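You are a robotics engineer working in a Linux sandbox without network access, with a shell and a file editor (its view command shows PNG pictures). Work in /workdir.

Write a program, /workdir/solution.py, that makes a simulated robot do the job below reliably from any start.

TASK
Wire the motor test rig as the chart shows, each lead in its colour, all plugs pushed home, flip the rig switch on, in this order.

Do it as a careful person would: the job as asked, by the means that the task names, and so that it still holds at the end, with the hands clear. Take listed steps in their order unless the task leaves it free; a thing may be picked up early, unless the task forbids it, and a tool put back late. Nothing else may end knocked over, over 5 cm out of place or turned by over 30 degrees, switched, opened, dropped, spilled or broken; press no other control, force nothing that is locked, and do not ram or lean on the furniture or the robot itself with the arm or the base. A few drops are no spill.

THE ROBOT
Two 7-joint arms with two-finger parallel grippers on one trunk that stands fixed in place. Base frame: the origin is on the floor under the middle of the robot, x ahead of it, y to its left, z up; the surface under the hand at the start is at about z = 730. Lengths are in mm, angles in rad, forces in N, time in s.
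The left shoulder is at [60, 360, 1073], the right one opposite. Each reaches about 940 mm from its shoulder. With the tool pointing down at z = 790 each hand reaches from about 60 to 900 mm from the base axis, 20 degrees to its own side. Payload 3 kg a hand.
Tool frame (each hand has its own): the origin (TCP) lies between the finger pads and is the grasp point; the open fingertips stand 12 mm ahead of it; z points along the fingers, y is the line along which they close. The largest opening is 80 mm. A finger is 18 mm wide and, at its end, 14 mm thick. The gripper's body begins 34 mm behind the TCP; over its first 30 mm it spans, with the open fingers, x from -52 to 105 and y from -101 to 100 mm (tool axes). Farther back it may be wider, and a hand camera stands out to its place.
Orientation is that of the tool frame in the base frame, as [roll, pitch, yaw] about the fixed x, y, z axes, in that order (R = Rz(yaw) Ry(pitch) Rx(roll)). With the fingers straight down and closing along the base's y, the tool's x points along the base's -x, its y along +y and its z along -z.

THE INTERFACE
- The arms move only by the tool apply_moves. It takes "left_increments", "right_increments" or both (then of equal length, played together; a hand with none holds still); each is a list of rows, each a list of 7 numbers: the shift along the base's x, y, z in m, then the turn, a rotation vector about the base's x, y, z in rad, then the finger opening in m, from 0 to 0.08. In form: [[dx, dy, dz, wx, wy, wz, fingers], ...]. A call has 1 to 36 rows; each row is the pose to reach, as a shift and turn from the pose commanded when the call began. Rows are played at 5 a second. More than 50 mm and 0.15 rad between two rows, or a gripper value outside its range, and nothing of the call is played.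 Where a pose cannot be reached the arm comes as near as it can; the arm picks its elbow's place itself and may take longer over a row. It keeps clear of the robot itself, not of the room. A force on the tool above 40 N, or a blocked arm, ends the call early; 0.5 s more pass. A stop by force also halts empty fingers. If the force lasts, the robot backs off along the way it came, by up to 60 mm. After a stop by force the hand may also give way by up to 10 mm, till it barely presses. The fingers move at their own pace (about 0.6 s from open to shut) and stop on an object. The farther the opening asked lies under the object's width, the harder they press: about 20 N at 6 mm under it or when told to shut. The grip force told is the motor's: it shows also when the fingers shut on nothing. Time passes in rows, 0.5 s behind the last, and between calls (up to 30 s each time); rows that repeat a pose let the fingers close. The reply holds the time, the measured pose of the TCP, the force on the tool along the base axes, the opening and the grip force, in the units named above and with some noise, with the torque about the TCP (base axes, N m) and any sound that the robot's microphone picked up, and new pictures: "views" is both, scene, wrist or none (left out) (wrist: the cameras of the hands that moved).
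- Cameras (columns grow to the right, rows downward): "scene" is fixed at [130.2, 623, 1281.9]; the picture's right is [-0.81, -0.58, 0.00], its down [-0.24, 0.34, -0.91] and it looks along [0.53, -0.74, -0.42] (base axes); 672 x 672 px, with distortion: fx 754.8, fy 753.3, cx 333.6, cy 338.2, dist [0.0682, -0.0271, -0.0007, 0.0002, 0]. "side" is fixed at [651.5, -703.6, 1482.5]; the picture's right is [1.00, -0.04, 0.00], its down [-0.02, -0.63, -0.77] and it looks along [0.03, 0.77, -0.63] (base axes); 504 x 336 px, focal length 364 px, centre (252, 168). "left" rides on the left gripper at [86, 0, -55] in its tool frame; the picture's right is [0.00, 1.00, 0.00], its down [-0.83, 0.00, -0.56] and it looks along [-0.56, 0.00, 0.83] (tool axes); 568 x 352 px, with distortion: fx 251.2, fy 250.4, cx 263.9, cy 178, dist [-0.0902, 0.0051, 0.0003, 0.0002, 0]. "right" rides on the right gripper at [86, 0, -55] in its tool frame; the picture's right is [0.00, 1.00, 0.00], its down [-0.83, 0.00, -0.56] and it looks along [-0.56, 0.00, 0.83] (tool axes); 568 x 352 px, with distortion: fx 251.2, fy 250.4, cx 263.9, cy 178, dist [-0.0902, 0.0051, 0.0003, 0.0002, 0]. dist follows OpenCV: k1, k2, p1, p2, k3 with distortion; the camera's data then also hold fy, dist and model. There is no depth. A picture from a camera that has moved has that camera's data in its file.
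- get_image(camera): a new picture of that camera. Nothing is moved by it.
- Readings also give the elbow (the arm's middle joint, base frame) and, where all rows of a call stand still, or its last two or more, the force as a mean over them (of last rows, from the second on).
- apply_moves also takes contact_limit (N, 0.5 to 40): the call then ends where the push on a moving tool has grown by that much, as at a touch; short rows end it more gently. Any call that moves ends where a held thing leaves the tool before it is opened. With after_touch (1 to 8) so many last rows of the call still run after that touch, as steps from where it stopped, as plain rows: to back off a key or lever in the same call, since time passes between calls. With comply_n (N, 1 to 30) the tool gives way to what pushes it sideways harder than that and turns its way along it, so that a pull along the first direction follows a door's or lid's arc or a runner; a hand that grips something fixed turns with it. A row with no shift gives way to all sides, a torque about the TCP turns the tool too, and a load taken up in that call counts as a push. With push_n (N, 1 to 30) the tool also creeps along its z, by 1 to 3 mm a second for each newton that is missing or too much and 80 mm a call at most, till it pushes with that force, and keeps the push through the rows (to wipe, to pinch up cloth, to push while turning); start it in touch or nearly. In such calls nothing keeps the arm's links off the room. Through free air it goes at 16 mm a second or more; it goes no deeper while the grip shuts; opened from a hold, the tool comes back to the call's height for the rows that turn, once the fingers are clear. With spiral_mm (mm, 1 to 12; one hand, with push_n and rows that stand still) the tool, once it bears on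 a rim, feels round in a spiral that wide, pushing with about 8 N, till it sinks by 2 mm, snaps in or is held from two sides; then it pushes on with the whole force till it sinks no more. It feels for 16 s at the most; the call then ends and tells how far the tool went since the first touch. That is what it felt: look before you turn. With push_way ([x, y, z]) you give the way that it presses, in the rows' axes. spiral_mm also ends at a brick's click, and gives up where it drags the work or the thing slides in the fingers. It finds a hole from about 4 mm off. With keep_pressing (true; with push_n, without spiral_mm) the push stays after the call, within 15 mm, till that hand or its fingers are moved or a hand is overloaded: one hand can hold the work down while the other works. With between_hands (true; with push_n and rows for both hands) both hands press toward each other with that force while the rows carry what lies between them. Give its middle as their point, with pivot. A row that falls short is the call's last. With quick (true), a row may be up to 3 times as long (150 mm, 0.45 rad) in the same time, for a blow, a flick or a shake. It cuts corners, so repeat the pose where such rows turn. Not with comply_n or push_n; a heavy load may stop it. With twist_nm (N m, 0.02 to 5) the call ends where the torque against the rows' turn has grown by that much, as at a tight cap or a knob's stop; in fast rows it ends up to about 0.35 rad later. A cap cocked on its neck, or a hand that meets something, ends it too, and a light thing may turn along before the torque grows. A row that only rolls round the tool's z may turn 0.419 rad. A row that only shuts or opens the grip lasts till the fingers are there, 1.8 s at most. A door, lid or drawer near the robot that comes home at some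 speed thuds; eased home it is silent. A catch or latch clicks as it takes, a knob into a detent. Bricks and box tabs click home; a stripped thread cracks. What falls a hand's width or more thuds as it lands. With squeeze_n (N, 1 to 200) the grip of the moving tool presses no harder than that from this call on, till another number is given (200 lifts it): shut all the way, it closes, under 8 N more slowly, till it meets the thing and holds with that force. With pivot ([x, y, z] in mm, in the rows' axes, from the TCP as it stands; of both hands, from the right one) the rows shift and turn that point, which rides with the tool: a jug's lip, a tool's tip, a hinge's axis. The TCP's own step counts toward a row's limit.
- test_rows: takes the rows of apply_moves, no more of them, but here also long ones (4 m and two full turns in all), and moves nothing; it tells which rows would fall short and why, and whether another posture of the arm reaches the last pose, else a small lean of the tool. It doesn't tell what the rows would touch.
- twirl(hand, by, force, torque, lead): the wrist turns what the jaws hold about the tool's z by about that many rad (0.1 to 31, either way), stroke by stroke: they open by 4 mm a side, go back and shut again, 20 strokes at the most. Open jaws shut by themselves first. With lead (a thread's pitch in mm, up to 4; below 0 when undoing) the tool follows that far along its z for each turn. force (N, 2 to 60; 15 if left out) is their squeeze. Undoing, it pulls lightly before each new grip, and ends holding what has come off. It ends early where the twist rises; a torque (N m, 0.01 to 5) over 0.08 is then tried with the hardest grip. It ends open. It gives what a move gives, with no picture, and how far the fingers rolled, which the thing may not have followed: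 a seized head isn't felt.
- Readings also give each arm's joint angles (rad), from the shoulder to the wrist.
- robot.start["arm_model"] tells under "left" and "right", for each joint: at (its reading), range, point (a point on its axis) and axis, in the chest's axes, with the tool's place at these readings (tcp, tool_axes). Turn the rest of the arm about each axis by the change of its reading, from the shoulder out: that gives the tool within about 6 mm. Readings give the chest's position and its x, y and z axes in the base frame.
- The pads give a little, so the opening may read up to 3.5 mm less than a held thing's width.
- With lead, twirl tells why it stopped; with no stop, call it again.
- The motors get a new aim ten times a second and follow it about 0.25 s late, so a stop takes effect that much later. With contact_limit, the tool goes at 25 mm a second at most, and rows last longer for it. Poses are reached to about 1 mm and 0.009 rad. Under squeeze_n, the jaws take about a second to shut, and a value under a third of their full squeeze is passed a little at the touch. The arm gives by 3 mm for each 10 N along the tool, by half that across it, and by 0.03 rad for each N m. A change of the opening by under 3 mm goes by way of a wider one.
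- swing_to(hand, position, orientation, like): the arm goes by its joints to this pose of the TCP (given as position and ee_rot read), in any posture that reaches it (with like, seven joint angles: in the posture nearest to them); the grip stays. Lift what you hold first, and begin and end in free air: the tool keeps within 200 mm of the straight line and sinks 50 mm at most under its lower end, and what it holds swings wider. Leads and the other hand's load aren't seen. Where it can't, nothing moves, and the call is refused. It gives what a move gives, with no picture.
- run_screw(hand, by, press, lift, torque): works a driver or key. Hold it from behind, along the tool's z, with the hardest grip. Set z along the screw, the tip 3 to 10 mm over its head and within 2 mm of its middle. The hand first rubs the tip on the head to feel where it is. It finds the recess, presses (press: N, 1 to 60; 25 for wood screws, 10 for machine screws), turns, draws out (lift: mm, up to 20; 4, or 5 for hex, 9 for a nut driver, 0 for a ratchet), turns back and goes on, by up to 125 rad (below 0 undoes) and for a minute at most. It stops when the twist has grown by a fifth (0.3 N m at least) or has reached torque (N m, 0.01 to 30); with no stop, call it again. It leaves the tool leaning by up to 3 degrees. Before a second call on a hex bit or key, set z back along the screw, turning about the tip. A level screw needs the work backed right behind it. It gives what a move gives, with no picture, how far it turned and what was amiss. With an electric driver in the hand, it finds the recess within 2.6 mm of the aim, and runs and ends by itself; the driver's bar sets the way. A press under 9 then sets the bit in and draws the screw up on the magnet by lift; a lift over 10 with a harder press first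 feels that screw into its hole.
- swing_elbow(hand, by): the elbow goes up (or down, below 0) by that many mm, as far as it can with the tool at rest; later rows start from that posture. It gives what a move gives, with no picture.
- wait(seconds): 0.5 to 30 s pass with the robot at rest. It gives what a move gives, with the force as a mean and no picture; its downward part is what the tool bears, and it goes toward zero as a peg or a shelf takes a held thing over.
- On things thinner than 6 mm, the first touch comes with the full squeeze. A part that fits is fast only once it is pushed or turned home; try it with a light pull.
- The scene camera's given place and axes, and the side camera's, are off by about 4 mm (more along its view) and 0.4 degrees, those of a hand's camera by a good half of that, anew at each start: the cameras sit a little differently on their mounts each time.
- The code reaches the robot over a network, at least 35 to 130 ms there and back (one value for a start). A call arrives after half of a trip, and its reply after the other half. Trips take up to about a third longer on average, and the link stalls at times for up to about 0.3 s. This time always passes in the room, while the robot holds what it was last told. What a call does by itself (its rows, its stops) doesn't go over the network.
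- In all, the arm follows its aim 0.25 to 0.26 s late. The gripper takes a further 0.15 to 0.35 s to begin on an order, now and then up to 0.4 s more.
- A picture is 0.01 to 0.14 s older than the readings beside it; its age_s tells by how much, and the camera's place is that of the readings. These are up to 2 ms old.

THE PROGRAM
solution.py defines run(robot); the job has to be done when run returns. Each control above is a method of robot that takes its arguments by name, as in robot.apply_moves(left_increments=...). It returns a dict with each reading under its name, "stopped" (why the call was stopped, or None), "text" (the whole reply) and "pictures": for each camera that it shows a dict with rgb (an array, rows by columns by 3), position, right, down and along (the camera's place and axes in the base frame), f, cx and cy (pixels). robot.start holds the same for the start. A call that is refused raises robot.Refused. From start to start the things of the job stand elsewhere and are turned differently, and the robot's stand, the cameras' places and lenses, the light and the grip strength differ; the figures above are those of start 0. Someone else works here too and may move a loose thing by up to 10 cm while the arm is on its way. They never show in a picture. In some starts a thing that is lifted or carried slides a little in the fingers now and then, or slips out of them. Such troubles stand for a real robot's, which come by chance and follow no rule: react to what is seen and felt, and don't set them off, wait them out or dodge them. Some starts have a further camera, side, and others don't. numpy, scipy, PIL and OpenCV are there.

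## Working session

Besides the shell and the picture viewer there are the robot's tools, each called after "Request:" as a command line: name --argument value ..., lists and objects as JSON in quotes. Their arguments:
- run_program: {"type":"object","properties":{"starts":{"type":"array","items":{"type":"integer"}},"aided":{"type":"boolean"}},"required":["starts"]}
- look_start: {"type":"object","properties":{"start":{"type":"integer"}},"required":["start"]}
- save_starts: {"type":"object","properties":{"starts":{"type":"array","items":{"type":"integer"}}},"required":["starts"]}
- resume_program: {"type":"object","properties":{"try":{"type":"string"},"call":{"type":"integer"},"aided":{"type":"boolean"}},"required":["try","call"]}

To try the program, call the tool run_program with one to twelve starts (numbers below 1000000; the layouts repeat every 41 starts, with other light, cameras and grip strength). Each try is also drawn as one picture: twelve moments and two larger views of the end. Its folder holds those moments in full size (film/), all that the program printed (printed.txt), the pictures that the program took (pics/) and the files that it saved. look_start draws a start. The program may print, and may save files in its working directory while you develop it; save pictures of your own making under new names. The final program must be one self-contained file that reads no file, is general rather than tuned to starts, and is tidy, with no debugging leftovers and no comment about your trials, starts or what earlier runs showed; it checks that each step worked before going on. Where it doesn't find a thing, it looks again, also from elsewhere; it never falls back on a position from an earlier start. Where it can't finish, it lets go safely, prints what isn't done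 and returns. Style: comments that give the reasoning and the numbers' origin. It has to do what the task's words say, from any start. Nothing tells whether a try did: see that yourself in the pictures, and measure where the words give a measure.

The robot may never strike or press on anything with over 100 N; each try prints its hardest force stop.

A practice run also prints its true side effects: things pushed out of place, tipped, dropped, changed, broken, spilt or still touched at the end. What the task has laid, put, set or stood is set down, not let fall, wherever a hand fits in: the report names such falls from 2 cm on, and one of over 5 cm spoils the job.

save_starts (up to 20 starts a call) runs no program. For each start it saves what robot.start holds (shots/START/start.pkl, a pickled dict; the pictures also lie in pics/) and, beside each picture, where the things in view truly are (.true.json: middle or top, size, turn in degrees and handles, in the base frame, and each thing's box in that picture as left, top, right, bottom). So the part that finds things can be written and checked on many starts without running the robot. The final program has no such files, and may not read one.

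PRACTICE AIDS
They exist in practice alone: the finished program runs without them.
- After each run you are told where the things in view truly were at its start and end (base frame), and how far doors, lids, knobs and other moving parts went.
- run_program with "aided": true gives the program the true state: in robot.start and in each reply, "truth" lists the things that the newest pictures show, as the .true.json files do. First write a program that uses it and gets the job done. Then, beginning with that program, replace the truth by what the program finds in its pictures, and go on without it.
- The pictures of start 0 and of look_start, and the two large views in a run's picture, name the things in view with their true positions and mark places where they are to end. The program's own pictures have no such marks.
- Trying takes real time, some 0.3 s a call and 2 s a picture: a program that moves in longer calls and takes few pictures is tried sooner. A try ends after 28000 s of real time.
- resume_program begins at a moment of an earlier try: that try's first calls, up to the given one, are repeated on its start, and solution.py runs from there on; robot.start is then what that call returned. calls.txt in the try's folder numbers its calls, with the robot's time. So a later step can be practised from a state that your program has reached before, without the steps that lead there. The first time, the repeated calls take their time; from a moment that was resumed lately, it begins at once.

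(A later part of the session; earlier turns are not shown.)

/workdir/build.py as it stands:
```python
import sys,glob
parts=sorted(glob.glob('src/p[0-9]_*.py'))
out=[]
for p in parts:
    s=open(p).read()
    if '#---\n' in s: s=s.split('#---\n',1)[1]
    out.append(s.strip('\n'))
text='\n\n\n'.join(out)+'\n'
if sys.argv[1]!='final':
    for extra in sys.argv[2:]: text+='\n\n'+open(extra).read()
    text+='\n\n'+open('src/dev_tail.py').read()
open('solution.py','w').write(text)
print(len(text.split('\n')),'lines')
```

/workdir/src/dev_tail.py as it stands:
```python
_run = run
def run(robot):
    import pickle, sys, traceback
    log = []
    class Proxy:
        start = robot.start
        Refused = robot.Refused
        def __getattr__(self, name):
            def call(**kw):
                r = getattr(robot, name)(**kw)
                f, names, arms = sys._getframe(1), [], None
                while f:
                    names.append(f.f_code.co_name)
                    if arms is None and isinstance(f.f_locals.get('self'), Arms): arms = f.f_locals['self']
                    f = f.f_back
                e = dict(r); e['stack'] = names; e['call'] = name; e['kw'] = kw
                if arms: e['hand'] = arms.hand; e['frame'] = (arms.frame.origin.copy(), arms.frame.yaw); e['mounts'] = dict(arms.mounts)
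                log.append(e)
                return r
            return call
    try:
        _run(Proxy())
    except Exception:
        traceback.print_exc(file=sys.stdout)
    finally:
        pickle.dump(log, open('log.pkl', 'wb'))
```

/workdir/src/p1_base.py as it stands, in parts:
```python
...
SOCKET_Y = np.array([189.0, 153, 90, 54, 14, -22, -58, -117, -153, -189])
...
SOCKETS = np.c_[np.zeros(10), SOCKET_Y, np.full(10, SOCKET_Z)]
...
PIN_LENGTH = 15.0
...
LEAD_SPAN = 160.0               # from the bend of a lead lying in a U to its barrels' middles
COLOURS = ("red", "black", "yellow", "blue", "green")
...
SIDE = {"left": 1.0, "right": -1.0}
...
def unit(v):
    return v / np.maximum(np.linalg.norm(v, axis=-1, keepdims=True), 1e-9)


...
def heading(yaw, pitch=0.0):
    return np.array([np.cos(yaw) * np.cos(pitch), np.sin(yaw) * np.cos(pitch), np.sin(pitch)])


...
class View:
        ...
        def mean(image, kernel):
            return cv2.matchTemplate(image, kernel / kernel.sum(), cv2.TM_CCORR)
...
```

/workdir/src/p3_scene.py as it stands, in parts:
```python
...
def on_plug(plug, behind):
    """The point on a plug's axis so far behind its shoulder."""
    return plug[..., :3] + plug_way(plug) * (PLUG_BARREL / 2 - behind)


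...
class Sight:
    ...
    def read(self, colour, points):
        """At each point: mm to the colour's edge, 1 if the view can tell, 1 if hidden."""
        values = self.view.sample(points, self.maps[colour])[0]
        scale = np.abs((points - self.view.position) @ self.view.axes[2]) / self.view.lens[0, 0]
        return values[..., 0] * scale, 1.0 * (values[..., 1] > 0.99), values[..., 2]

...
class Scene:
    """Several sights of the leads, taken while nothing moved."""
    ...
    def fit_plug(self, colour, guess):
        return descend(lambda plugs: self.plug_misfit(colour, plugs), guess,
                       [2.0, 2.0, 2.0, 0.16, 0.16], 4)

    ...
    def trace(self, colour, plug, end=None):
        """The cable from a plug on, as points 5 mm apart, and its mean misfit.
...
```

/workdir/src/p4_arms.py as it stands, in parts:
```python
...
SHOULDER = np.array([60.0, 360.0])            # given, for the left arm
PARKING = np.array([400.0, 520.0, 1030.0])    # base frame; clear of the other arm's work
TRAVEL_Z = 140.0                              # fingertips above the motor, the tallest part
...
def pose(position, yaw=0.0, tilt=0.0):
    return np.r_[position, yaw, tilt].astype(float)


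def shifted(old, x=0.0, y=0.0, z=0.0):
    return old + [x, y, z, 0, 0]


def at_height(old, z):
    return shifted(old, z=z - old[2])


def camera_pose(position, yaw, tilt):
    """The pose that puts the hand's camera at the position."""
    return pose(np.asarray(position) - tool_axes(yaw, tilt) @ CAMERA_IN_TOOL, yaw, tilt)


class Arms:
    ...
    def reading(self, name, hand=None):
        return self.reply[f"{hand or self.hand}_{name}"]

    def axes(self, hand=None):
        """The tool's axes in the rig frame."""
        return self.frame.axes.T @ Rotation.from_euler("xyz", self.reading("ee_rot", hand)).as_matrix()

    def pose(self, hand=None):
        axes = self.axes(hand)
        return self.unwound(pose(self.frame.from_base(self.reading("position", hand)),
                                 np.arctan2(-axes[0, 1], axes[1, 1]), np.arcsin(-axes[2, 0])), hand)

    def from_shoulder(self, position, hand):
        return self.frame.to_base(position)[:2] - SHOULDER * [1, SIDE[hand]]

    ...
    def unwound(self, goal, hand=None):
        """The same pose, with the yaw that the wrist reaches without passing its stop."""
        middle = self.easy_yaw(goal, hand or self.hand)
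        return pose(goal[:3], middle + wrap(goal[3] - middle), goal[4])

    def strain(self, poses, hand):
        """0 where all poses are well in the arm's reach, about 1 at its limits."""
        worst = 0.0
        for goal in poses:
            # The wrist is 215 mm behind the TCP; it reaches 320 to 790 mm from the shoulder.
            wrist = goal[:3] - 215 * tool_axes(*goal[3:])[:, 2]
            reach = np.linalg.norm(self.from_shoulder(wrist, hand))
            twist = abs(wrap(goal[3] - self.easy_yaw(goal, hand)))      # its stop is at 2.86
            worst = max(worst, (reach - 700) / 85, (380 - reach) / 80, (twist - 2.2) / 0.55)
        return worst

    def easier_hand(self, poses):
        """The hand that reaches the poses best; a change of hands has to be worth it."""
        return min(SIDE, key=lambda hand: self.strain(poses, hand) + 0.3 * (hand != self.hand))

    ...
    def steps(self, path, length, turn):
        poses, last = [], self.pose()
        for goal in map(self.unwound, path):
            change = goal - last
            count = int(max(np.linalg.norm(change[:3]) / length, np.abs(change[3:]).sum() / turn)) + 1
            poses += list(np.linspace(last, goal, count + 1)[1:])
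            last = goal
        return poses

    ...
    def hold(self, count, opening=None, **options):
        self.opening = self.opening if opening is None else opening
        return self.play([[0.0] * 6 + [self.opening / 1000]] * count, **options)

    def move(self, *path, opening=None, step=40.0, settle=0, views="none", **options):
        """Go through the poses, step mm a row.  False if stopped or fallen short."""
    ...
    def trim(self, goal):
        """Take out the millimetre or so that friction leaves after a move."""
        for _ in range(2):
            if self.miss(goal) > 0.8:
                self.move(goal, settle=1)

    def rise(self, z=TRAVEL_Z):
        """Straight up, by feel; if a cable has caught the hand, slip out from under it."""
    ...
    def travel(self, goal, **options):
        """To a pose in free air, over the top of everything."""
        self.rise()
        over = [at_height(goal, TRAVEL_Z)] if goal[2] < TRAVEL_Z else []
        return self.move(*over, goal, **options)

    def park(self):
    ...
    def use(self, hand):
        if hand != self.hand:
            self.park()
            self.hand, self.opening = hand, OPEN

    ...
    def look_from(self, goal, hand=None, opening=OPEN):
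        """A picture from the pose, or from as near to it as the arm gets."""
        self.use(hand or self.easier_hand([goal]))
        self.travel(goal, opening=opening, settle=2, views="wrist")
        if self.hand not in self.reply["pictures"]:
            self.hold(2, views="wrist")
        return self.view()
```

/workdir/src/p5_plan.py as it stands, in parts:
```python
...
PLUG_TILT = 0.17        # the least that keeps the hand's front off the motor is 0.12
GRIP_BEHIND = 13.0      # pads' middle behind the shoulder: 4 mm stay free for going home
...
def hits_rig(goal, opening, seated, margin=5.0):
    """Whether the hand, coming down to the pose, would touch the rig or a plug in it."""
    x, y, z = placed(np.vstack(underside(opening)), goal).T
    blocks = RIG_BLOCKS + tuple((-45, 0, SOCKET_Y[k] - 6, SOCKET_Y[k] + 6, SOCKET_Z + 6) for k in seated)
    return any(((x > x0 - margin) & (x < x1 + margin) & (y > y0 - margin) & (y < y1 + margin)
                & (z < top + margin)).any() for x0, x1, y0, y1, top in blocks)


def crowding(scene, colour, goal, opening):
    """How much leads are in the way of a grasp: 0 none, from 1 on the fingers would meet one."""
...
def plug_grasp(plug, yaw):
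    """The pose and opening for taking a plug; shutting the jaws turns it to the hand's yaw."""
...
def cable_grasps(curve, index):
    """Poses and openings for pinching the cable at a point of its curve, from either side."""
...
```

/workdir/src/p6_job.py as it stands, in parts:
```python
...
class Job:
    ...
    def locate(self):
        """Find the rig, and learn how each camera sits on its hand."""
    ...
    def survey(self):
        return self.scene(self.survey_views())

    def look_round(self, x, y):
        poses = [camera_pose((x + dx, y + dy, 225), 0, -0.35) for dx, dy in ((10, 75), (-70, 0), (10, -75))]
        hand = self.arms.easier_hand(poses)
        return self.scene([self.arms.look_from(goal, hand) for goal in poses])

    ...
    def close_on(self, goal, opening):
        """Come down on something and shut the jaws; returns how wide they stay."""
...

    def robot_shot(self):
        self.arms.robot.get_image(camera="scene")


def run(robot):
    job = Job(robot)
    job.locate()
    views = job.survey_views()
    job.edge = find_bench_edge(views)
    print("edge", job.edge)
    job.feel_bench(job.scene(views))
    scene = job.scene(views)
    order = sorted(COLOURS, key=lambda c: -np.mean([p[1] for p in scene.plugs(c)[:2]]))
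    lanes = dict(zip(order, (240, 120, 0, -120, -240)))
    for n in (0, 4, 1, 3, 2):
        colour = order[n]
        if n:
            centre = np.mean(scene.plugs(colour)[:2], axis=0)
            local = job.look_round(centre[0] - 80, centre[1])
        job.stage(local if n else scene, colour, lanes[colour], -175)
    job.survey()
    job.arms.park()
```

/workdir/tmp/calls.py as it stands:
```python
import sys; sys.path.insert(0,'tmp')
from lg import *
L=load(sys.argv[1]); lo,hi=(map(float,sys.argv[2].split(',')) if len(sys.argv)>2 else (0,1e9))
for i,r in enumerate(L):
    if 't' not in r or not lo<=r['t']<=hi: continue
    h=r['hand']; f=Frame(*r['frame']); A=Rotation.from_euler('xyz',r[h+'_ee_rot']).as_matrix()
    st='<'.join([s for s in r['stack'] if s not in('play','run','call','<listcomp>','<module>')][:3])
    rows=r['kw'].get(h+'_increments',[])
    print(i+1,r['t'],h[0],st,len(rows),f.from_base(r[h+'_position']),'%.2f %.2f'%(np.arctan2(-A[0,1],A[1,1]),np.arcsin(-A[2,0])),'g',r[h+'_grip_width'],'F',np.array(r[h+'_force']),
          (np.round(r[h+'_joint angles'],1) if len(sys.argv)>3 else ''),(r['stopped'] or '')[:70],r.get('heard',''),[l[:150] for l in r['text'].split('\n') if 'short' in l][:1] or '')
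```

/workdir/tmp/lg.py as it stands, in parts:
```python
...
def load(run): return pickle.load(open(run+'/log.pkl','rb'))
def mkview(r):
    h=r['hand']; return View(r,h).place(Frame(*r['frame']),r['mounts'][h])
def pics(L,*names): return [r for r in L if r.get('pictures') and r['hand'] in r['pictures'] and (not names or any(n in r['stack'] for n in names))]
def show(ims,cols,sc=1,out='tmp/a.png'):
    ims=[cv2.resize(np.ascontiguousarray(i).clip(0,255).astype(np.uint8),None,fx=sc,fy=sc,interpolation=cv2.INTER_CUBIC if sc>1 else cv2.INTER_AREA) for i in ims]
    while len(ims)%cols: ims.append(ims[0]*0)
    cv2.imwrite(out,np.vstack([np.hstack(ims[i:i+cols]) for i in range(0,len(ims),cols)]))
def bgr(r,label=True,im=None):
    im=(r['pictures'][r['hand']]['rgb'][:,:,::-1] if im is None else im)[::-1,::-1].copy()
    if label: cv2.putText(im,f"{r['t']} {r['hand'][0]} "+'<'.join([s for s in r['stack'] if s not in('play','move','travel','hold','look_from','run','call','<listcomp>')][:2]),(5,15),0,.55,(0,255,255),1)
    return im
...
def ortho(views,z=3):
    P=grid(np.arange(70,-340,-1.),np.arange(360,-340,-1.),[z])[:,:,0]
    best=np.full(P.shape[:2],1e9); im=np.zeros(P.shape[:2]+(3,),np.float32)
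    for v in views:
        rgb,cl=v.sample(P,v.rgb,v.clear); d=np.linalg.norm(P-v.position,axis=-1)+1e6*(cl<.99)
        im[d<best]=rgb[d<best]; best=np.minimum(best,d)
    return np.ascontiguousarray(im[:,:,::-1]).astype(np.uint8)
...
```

View /workdir/tmp/a.png

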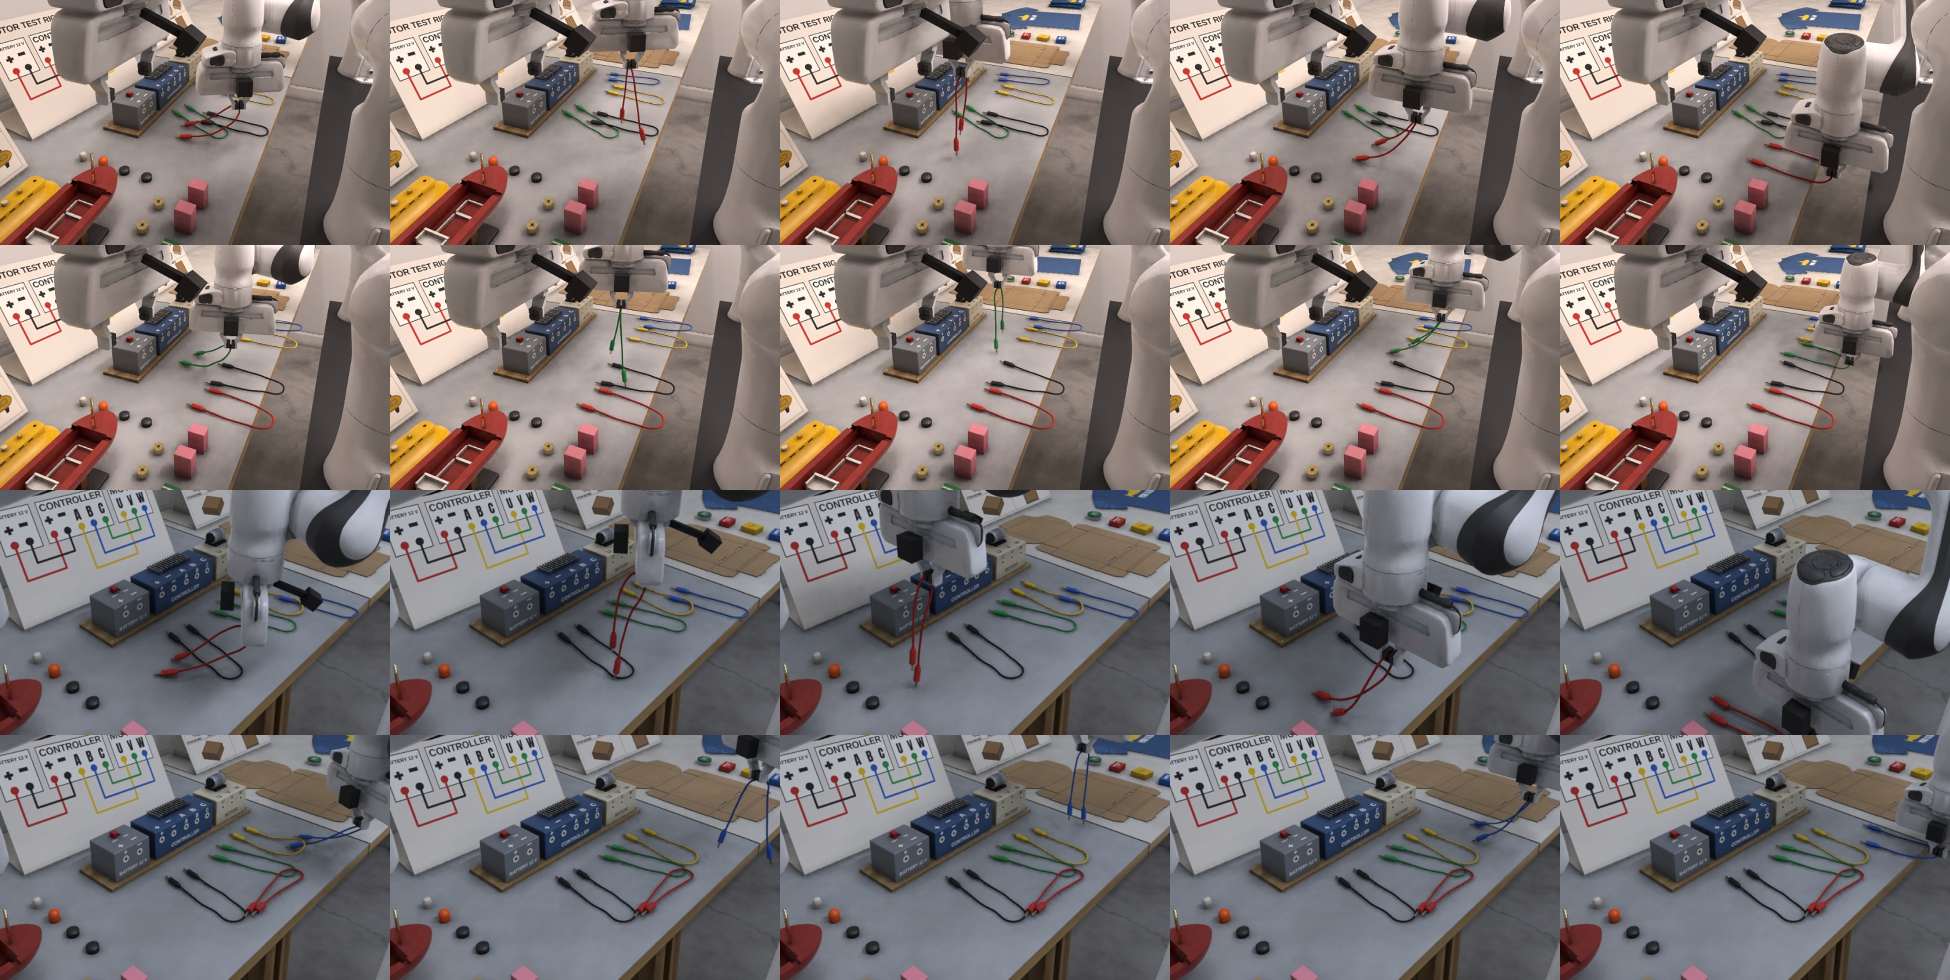

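```bash
cd /workdir; python - <<'EOF'
import sys; sys.path.insert(0,'tmp')
from lg import *
L=load('runs/008_start38')
ims=[bgr(r) for r in pics(L) if 90<r['t']<135]
L=load('runs/008_start2')
ims+=[bgr(r) for r in pics(L,'close_on')][:2]
V=[mkview(r) for r in pics(L,'survey')[-7:]]
ims.append(cv2.resize(ortho(V),(568,352),interpolation=cv2.INTER_AREA))
show(ims,4,0.85)
EOF
```

```text
Traceback (most recent call last):
  File "<stdin>", line 4, in <module>
  File "/workdir/tmp/lg.py", line 7, in pics
    def pics(L,*names): return [r for r in L if r.get('pictures') and r['hand'] in r['pictures'] and (not names or any(n in r['stack'] for n in names))]
                                                                      ~^^^^^^^^
KeyError: 'hand'
```

View /workdir/tmp/a.png

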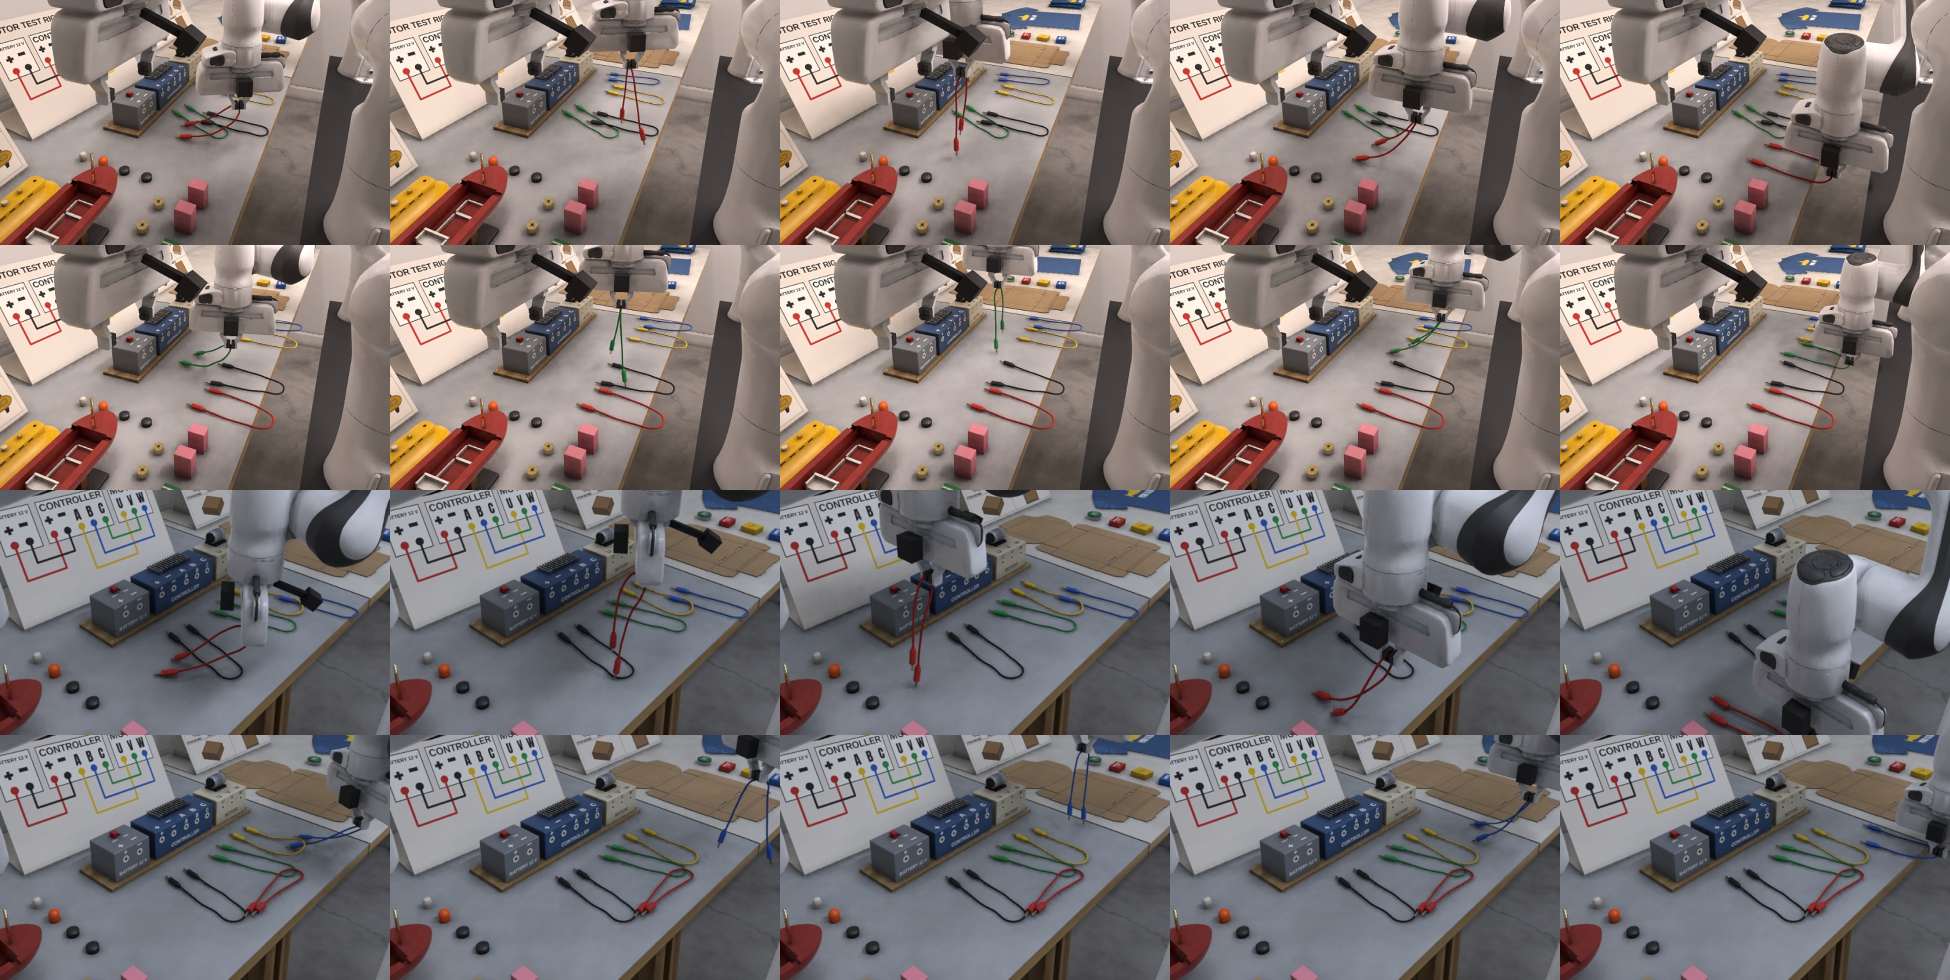

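```bash
cd /workdir; sed -i "s/if r.get('pictures') and r\['hand'\] in r\['pictures'\]/if r.get('pictures') and r.get('hand') in r['pictures']/" tmp/lg.py; python - <<'EOF'
import sys; sys.path.insert(0,'tmp')
from lg import *
L=load('runs/008_start38')
ims=[bgr(r) for r in pics(L) if 90<r['t']<135]
L=load('runs/008_start2')
ims+=[bgr(r) for r in pics(L,'close_on')][:2]
V=[mkview(r) for r in pics(L,'survey')[-7:]]
ims.append(cv2.resize(ortho(V),(568,352),interpolation=cv2.INTER_AREA))
show(ims,4,0.85)
EOF
```

```text
(no output)
```

View /workdir/tmp/a.png

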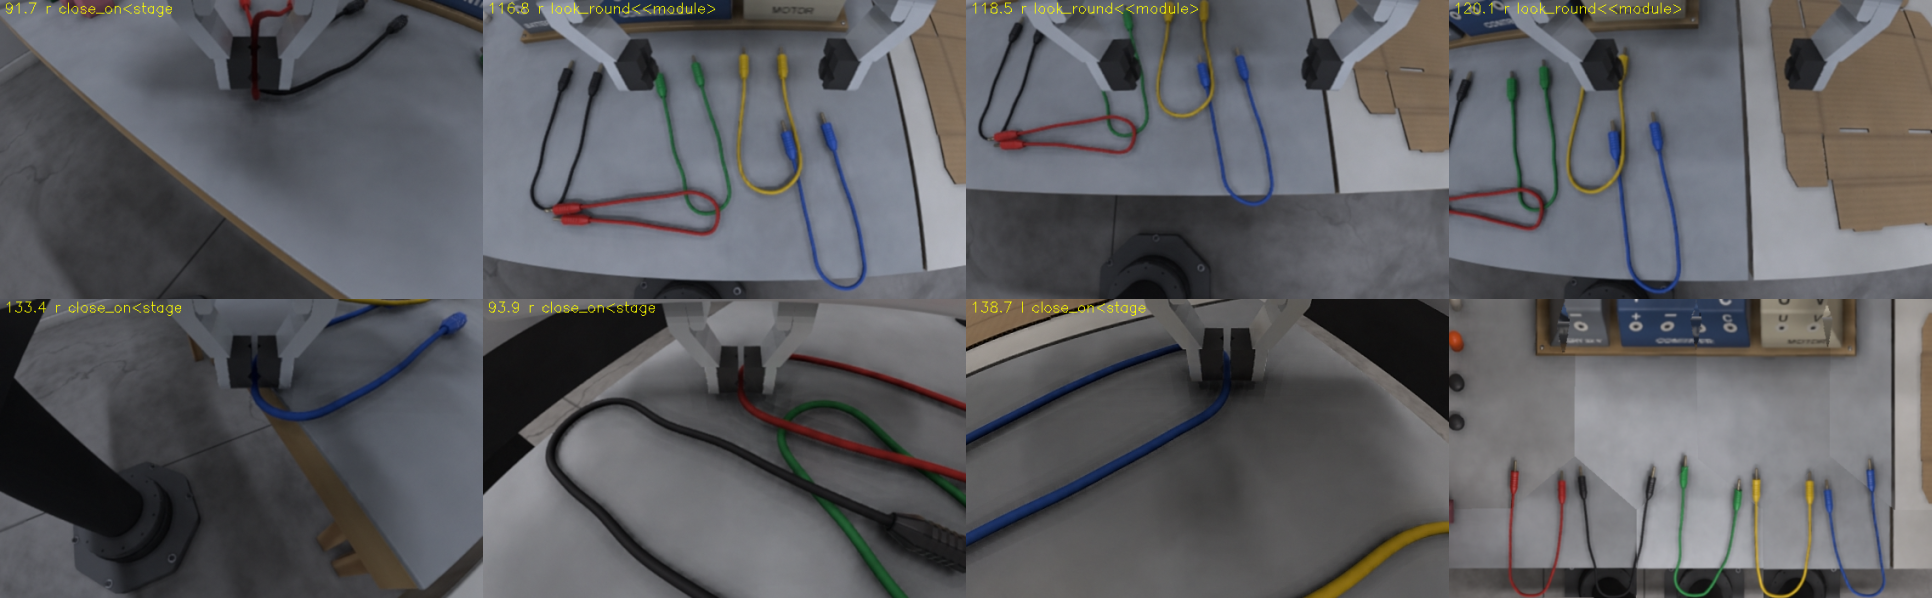

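```bash
cd /workdir; python - <<'EOF'
s=open('src/p4_arms.py').read()
s=s.replace("PARKING = np.array([400.0, 520.0, 1030.0])","PARKING = np.array([430.0, 540.0, 1030.0])")
s=s.replace('''        """0 where all poses are well in the arm's reach, about 1 at its limits."""''','''        """0 where all poses are well in the arm's reach, 1 at its limits."""''')
s=s.replace('''            # The wrist is 215 mm behind the TCP; it reaches 320 to 790 mm from the shoulder.
''','''            # The wrist is 215 mm behind the TCP and reaches 780 mm from the shoulder.  Nearer
            # than 345 mm the forearm stands upright, and the wrist joints may flip over.
''')
s=s.replace("(reach - 700) / 85, (380 - reach) / 80,","(reach - 700) / 80, (410 - reach) / 65,")
s=s.replace('''        return min(SIDE, key=lambda hand: self.strain(poses, hand) + 0.3 * (hand != self.hand))''','''        return min(SIDE, key=lambda hand: self.effort(poses, hand))''')
s=s.replace('''    def easier_hand(self, poses):
        """The hand that reaches the poses best; a change of hands has to be worth it."""
''','''    def effort(self, poses, hand):
        """What it costs to use the hand: little in easy reach, steeply more at the limits."""
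        return 0.4 * self.strain(poses, hand) ** 4 + 0.08 * (hand != self.hand)

    def easier_hand(self, poses):
''')
s=s.replace('''            poses += list(np.linspace(last, goal, count + 1)[1:])
''','''            leg = np.linspace(last, goal, count + 1)
            # A straight line may pass too near the shoulder: bow it outwards.
            out = np.array([self.from_shoulder(p[:3], self.hand) for p in leg])
            reach = np.linalg.norm(out, axis=1)
            short = np.maximum(min(reach[0], reach[-1], 400) - reach, 0)
            leg[:, :2] += (unit(out) * short[:, None]) @ self.frame.axes[:2, :2]
            poses += list(leg[1:])
''')
open('src/p4_arms.py','w').write(s)

s=open('src/p6_job.py').read()
a=s.index("    def robot_shot"); 
s=s[:a]+'''    def robot_shot(self):
        self.arms.robot.get_image(camera="scene")

    def plug_options(self, scene, colour, plug, socket):
        arms = self.arms
        for askew in (0, 0.15, -0.15, 0.3, -0.3, 0.45, -0.45):
            goal, opening = plug_grasp(plug, plug[3] + askew)
            if not hits_rig(goal, opening, self.seated):
                cost = crowding(scene, colour, goal, opening) + 0.6 * abs(askew)
                for hand in SIDE:
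                    yield cost + arms.effort([goal, pose(SOCKETS[socket] + [-12, 0, 9], 0, PLUG_TILT)], hand), hand, askew

    def wire(self, scene, colour, plug, socket):
        arms = self.arms
        options = list(self.plug_options(scene, colour, plug, socket))
        if not options:
            print("no grasp", colour, plug.round(1))
            return False
        cost, hand, askew = min(options)
        print(arms.reply["t"], "wire", colour, socket, hand, round(cost, 2), askew, plug.round(1))
        goal, opening = plug_grasp(plug, plug[3] + askew)
        hover = self.scene([arms.look_from(at_height(goal, 105), hand, opening)])
        plug, misfit = Scene(scene.sights + hover.sights * 2).fit_plug(colour, plug)
        goal, opening = plug_grasp(plug, plug[3] + askew)
        width = self.close_on(goal, opening)
        if not 8.5 < width < 12.5:
            arms.hold(2, opening=opening)
            arms.rise()
            return False
        here = arms.pose()
        ahead = (on_plug(plug, GRIP_BEHIND) - here[:3]) @ heading(here[3]) + GRIP_BEHIND
        below = here[2] - on_plug(plug, GRIP_BEHIND)[2]
        front = pose(SOCKETS[socket] + [-ahead - PIN_LENGTH - 6, 0, below], 0, PLUG_TILT)
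        arms.move(at_height(here, 90), contact_limit=8)
        self.robot_shot()
        arms.move(at_height(shifted(front, x=-15), 90), step=15)
        arms.move(front, contact_limit=6)
        arms.trim(front)
        arms.hold(1, views="wrist")
        arms.hold(10, push_n=16, push_way=list(arms.frame.axes[:, 0]), spiral_mm=4)
        print("  push", arms.reply.get("heard"), (arms.pose() - front).round(1), arms.reading("grip_width"), arms.reply["stopped"][:60])
        home = arms.reply.get("heard") == "snap"
        arms.hold(3, opening=20)
        arms.move(shifted(arms.pose(), -8, 0, 50), contact_limit=8, views="wrist")
        if home:
            self.seated[socket] = colour
        return home


def run(robot):
    job = Job(robot)
    job.locate()
    job.edge = -300
    scene = job.survey()
    wiring = {'red': (0, 2), 'black': (1, 3), 'yellow': (4, 7), 'blue': (5, 9), 'green': (6, 8)}
    where = {c: np.mean(scene.plugs(c)[:2], axis=0) for c in COLOURS}
    for colour in ("black", "yellow", "red", "green", "blue"):
        todo = list(wiring[colour])
        for _ in range(3):
            if not todo:
                break
            scene = job.look_round(where[colour][0] + 10 * (len(todo) == 1), where[colour][1])
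            plugs = sorted(scene.plugs(colour)[:len(todo)], key=lambda p: -p[1])
            if len(plugs) < len(todo):
                print("lost", colour)
                break
            n = 0 if len(todo) == 1 or SOCKET_Y[todo].mean() > where[colour][1] else 1
            if job.wire(scene, colour, plugs[n], todo[n]):
                todo.pop(n)
                if todo:
                    print("  other was", plugs[1 - n].round(1))
                    where[colour] = plugs[1 - n]
    for y in (130, 0, -130):
        job.arms.look_from(camera_pose((-25, y, 225), np.pi, -0.3))
    job.arms.park()
'''
open('src/p6_job.py','w').write(s)
EOF
python build.py dev; python -c "import solution"; tail -2 runs/008_start2/calls.txt
```

```text
1050 lines
148 315.6 s apply_moves
149 318.4 s apply_moves
```

Request:
resume_program --try "008_start2" --call 149 --aided true

```text
start 2: the program ran to its end; ended at 824 s after 215 calls; force stops 1, the hardest at 40 N; side effects: none; picture: runs/009_start2/film.png
truly, at the start (base frame, mm): red test lead middle [400.0, 193.0, 734.0]; red test plug middle [494.0, 224.0, 736.0], turned 98.0 degrees; red test plug middle [497.0, 183.0, 736.0], turned 94.0 degrees; black test lead middle [342.0, 116.0, 733.0]; black test plug middle [437.0, 141.0, 736.0], turned 93.0 degrees; black test plug middle [438.0, 93.0, 736.0], turned 90.0 degrees; green test lead middle [428.0, 146.0, 733.0]; green test plug middle [525.0, 126.0, 736.0], turned 66.0 degrees; green test plug middle [505.0, 85.0, 736.0], turned 65.0 degrees; yellow test lead middle [355.0, -54.0, 733.0]; yellow test plug middle [452.0, -39.0, 736.0], turned 86.0 degrees; yellow test plug middle [448.0, -85.0, 736.0], turned 86.0 degrees;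 blue test lead middle [395.0, -170.0, 733.0]; blue test plug middle [483.0, -129.0, 736.0], turned 102.0 degrees; blue test plug middle [493.0, -174.0, 736.0], turned 102.0 degrees; rig switch middle [620.0, 207.0, 813.0], slid to 0.0 (shut 0.0, open 10.0)
truly, at the end (base frame, mm): red test lead middle [471.0, 171.0, 765.0]; red test plug middle [562.0, 220.0, 783.0], turned 90.0 degrees; red test plug middle [562.0, 121.0, 783.0], turned 90.0 degrees; black test lead middle [471.0, 134.0, 764.0]; black test plug middle [562.0, 184.0, 783.0], turned 91.0 degrees; black test plug middle [562.0, 85.0, 783.0], turned 90.0 degrees; green test lead middle [471.0, -74.0, 764.0]; green test plug middle [562.0, -27.0, 783.0], turned 90.0 degrees; green test plug middle [562.0, -122.0, 783.0], turned 90.0 degrees; yellow test lead middle [307.0, -64.0, 732.0]; yellow test plug middle [411.0, -58.0, 736.0], turned 75.0 degrees; yellow test plug middle [381.0, -135.0, 736.0], turned 66.0 degrees; blue test lead middle [478.0, -75.0, 770.0]; blue test plug middle [562.0, 9.0, 783.0], turned 90.0 degrees; blue test plug middle [563.0, -158.0, 783.0], turned 90.0 degrees; rig switch middle [620.0, 207.0, 813.0], slid to 0.0 (shut 0.0, open 10.0)
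truly, parts that move: rig switch slides from 0 (shut) to 10 (open) mm: 0 at the start, 0 to 0 on the way, 0 at the end; flat card box right front ear turns from 90 (shut) to 0 (open) degrees: -0 at the start, -0 to -0 on the way, -0 at the end; flat card box left side turns from 90 (shut) to 0 (open) degrees: 0 at the start, 0 to 0 on the way, 0 at the end; flat card box left back ear turns from 90 (shut) to 0 (open) degrees: 0 at the start, 0 to 0 on the way, 0 at the end
ush snap [21.3 -0.3 -0.1  0.  -0. ] 10.3 stopped in row 10 (left hand): it sank and bears again, or i
  other was [-1.852e+02  1.670e+02  5.500e+00  1.000e-01  0.000e+00]
423.4 wire black 1 right 0.36 0.15 [-166.6  178.4    5.5    1.5    0. ]
  grip True [-0.05  0.38  0.02 -0.    0.  ] 10.3 [-0.5, -0.2, 0.4]
  push snap [21.7 -0.3  0.1  0.  -0. ] 10.2 stopped in row 10 (right hand): it sank and bears again, or 
475.4 wire yellow 4 right 0.44 -0.45 [-185.8  -85.5    6.    -0.    -0. ]
  grip False [-0.96 -0.38  6.22 -0.   -0.  ] 0.0 [-3.8, -0.8, 10.8]
499.9 wire yellow 4 right 0.43 -0.45 [-182.7  -85.2    5.5   -0.2    0. ]
  grip True [-0.38  0.    0.12 -0.01 -0.01] 13.9 [-0.1, 0.7, 0.6]
529.0 wire yellow 4 right 0.51 -0.3 [-180.2  -89.5    5.8   -0.4   -0. ]
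  grip True [-1.02  0.53  0.42 -0.    0.  ] 13.4 [0.4, 0.1, -1.0]
556.8 wire red 2 right 0.33 0 [-2.056e+02  1.937e+02  5.500e+00 -1.000e-01  0.000e+00]
  grip True [ 0.23 -0.05  0.22 -0.   -0.01] 10.3 [-0.8, -0.9, 0.2]
  push snap [21.5  0.2  0.1 -0.  -0. ] 10.3 stopped in row 10 (right hand): it sank and bears again, or 
  other was [-176.8  266.     5.5   -0.     0. ]
603.6 wire red 0 right 0.3 0 [-172.5  271.     5.8    1.6   -0. ]
  grip True [-0.05  2.19  0.12 -0.   -0.  ] 10.0 [-0.3, -0.1, 3.3]
  push snap [22.2  0.  -1.1 -0.  -0. ] 9.9 stopped in row 10 (right hand): it sank and bears again, or 
646.0 wire green 8 right 1.61 0.15 [-202.8  -65.8    6.    -0.6   -0. ]
  grip False [-0.98  0.24  3.42  0.   -0.  ] 10.0 [0.2, -0.8, 0.5]
  push snap [20.9  0.  -0.4 -0.  -0. ] 10.0 stopped in row 10 (right hand): it sank and bears again, or 
  other was [-1.707e+02  1.870e+01  5.800e+00 -1.000e-01 -0.000e+00]
681.7 wire green 6 right 0.18 0 [-161.9   23.1    6.5    1.3    0. ]
  grip True [ 0.61 -1.19  0.02  0.    0.  ] 10.5 [-1.5, -0.7, 0.0]
  push snap [21.4  0.2  0.1 -0.  -0. ] 10.4 stopped in row 10 (right hand): it sank and bears again, or 
721.8 wire blue 5 left 0.8 0.45 [-2.025e+02 -1.903e+02  5.800e+00  1.000e-01  0.000e+00]
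  grip True [-0.85 -0.19  0.02 -0.   -0.  ] 10.3 [0.0, 0.0, 0.5]
  push snap [19.8  0.   0.6 -0.  -0. ] 10.3 stopped in row 10 (left hand): it sank and bears again, or i
  other was [-1.728e+02 -2.516e+02  5.800e+00  1.000e-01 -0.000e+00]
769.6 wire blue 9 left 0.27 0 [-152.2 -218.5    6.2   -1.6   -0. ]
  grip True [ 0.54 -0.08 -0.08  0.   -0.01] 10.3 [0.0, 0.5, 0.2]
  push snap [20.9 -0.1  0.5  0.  -0. ] 10.3 stopped in row 10 (left hand): it sank and bears again, or i
```

```bash
cd /workdir; head -4 runs/009_start2/printed.txt | cut -c1-200; python tmp/calls.py runs/009_start2 | grep -i "stopped" | grep -v "it sank" | cut -c1-220; python - <<'EOF'
import sys; sys.path.insert(0,'tmp')
from lg import *
L=load('runs/009_start2')
R=pics(L,'look_round')
ims=[bgr(r) for r in R[1::3]][:9]+[bgr(r) for r in pics(L)[-3:]]
show(ims,4,0.85)
EOF
```

```text
rig [569.4  31.3 729.6] 0.001 {'left': 33, 'right': 34}
385.3 wire black 3 left 0.34 -0.15 [-183.6   68.1    5.5   -0.2    0. ]
  grip True [ 0.33 -0.4   0.32 -0.   -0.  ] 10.4 [0.7, 0.2, -0.2]
  push snap [21.3 -0.3 -0.1  0.  -0. ] 10.3 stopped in row 10 (left hand): it sank and bears again, or i
68 486.1 r move<close_on<wire 5 [-190.2  -85.2   20.3] -0.47 0.17 g 28.9 F [0.2 0.5 0.4]  stopped in row 4 (right hand): the force on the tool changed by as muc  
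81 517.8 r hold<wire<_run_code 2 [-186.9  -83.4   14.4] -0.63 0.17 g 28.5 F [0.8 0.9 1.9]  stopped in row 2 (right hand): the force on the tool passed its limit   
141 656.0 r move<close_on<wire 5 [-207.3  -63.6   17.5] -0.41 0.17 g 22.1 F [-0.4 -0.3  2.5]  stopped in row 5 (right hand): the force on the tool changed by as muc  
```

View /workdir/tmp/a.png

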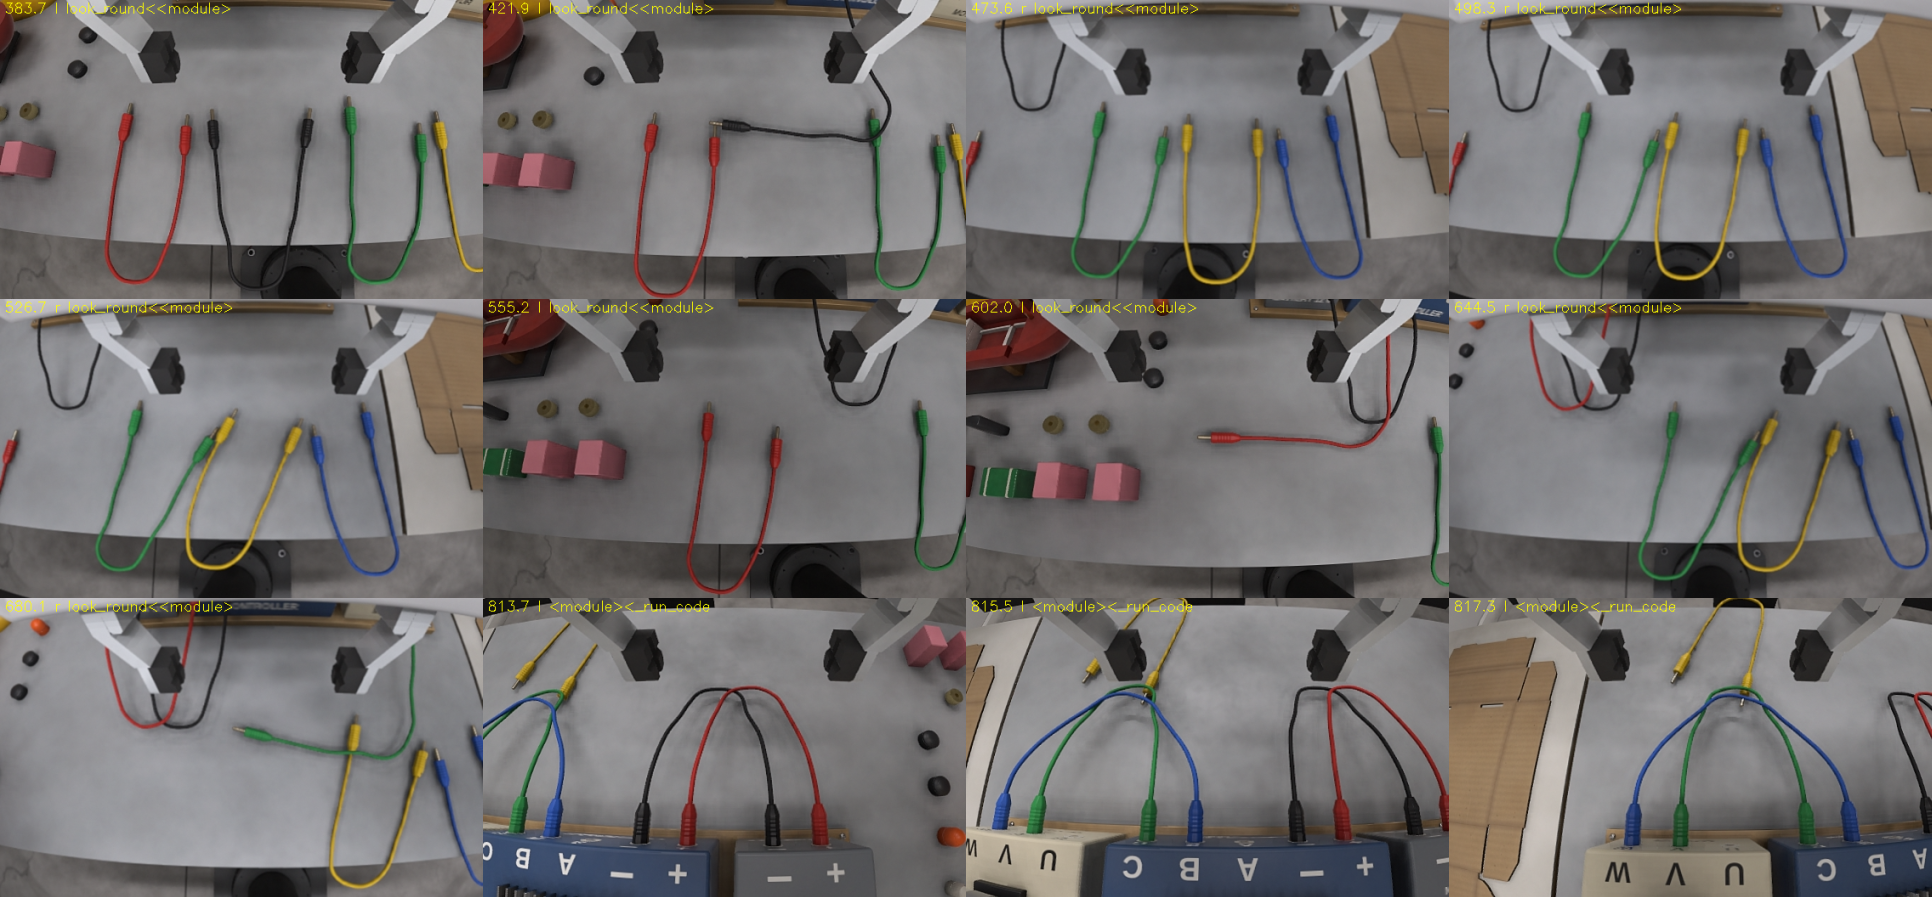

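```bash
cd /workdir; cat > tmp/x_lay.py <<'EOF'
def stage2(self, scene, colour, lane, x, variant):
    arms = self.arms
    plugs = scene.plugs(colour)
    curve, misfit = scene.trace(colour, plugs[0], plugs[1])
    mid = len(curve) // 2
    options = []
    for index in range(mid - 1, mid + 2):
        for goal, opening in cable_grasps(curve, index):
            cost = crowding(scene, colour, goal, opening) + 0.1 * abs(index - mid)
            for hand in SIDE:
                for yaw in (np.pi / 2, -np.pi / 2):
                    end = pose([x - LEAD_SPAN, lane, 13], yaw)
                    top = pose([x + 45, lane, 205], yaw)
                    options.append((cost + arms.effort([goal, top, end], hand)
                                    + 0.1 * abs(arms.unwound(goal, hand)[3] - arms.unwound(end, hand)[3]), hand, goal, opening, top, end))
    cost, hand, goal, opening, top, end = min(options, key=lambda o: o[0])
    arms.use(hand)
    arms.travel(at_height(goal, 100), opening=opening)
    self.close_on(goal, opening)
    if variant in ('sq2', 'sq1'):
        arms.hold(4, squeeze_n=int(variant[2]))
    arms.move(at_height(goal, top[2]), step=15)
    extra = {'hook': 0, 'drag': 70, 'high': 40}.get(variant, 0)
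    arms.move(shifted(top, x=extra), step=25, settle=2)
    w = arms.reading('grip_width')
    if variant == 'high':
        path = [shifted(end, 200, 0, 160), shifted(end, 100, 0, 120), shifted(end, 40, 0, 70)]
    elif variant == 'hook':
        path = [shifted(end, 150, 0, 140), shifted(end, 85, 0, 80), shifted(end, 55, 0, 25)]
    else:
        path = [shifted(end, 130 + extra, 0, 150), shifted(end, 60 + extra, 0, 110), shifted(end, 15 + extra, 0, 55)]
    arms.move(*path, step=15)
    if variant == 'hook':
        arms.move(shifted(end, 50), contact_limit=8)
        arms.hold(3, opening=12)
        arms.move(shifted(end, -4), contact_limit=8)
    elif variant == 'drag':
        arms.move(shifted(end, 70, 0, 5), end, contact_limit=8)
    else:
        arms.move(end, contact_limit=8)
    print(colour, variant, hand, w, arms.reading("grip_width"))
    arms.hold(3, opening=18, squeeze_n=200)
    arms.rise()

def run(robot):
    job = Job(robot)
    job.locate()
    job.edge = -300
    scene = job.survey()
    order = sorted(COLOURS, key=lambda c: -np.mean([p[1] for p in scene.plugs(c)[:2]]))
    lanes = dict(zip(order, (240, 120, 0, -120, -240)))
    for n, variant in zip((0, 4, 1, 3, 2), ('sq2', 'sq1', 'hook', 'drag', 'high')):
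        stage2(job, scene, order[n], lanes[order[n]], -175, variant)
    job.survey()
EOF
python build.py dev tmp/x_lay.py; python -c "import solution"
```

```text
1106 lines
```

Request:
run_program --starts '[25]' --aided true

```text
start 25: the program ran to its end; ended at 254 s after 96 calls; force stops 0; side effects: none; picture: runs/010_start25/film.png
truly, at the start (base frame, mm): red test lead middle [589.0, 127.0, 733.0]; red test plug middle [687.0, 138.0, 736.0], turned 83.0 degrees; red test plug middle [681.0, 92.0, 736.0], turned 83.0 degrees; black test lead middle [532.0, -7.0, 733.0]; black test plug middle [622.0, 32.0, 736.0], turned 102.0 degrees; black test plug middle [631.0, -12.0, 736.0], turned 99.0 degrees; green test lead middle [546.0, -73.0, 733.0]; green test plug middle [644.0, -63.0, 736.0], turned 85.0 degrees; green test plug middle [639.0, -108.0, 736.0], turned 82.0 degrees; yellow test lead middle [584.0, -184.0, 733.0]; yellow test plug middle [673.0, -143.0, 736.0], turned 101.0 degrees; yellow test plug middle [682.0, -188.0, 736.0], turned 101.0 degrees; blue test lead middle [569.0, -257.0, 733.0]; blue test plug middle [665.0, -238.0, 736.0], turned 87.0 degrees; blue test plug middle [663.0, -284.0, 736.0], turned 87.0 degrees; rig switch middle [770.0, 107.0, 813.0], slid to 0.0 (shut 0.0, open 10.0)
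truly, at the end (base frame, mm): red test lead middle [446.0, 172.0, 732.0]; red test plug middle [537.0, 210.0, 736.0], turned 89.0 degrees; red test plug middle [545.0, 138.0, 736.0], turned 89.0 degrees; black test lead middle [447.0, 50.0, 732.0]; black test plug middle [535.0, 95.0, 736.0], turned 97.0 degrees; black test plug middle [549.0, 23.0, 736.0], turned 89.0 degrees; green test lead middle [446.0, -68.0, 732.0]; green test plug middle [538.0, -24.0, 736.0], turned 94.0 degrees; green test plug middle [544.0, -105.0, 736.0], turned 88.0 degrees; yellow test lead middle [442.0, -191.0, 732.0]; yellow test plug middle [536.0, -150.0, 736.0], turned 93.0 degrees; yellow test plug middle [536.0, -230.0, 736.0], turned 87.0 degrees; blue test lead middle [442.0, -308.0, 732.0]; blue test plug middle [533.0, -269.0, 736.0], turned 92.0 degrees; blue test plug middle [540.0, -339.0, 736.0], turned 91.0 degrees; rig switch middle [770.0, 107.0, 813.0], slid to 0.0 (shut 0.0, open 10.0)
truly, parts that move: rig switch slides from 0 (shut) to 10 (open) mm: 0 at the start, 0 to 0 on the way, 0 at the end
rig [719.8 -69.1 729.9] -0.0003 {'left': 29, 'right': 30}
  grip True [ 0.36  0.64  0.19 -0.    0.  ] 2.5 [0.1, 0.3, -0.5]
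red sq2 left 3.4 3.6
  grip True [ 1.15  1.16  0.09 -0.    0.  ] 2.8 [0.5, -1.2, -0.6]
blue sq1 right 3.7 3.7
  grip False [-0.47  0.49 -0.01  0.01  0.  ] 2.5 [0.1, -0.1, 0.5]
black hook right 2.5 12.4
  grip True [ 0.32  1.   -0.41  0.   -0.  ] 2.7 [0.5, -0.5, 0.0]
yellow drag right 2.4 2.4
  grip True [ 0.63  0.3   0.19 -0.   -0.01] 2.4 [0.4, 0.3, 0.3]
green high right 2.4 2.4
```

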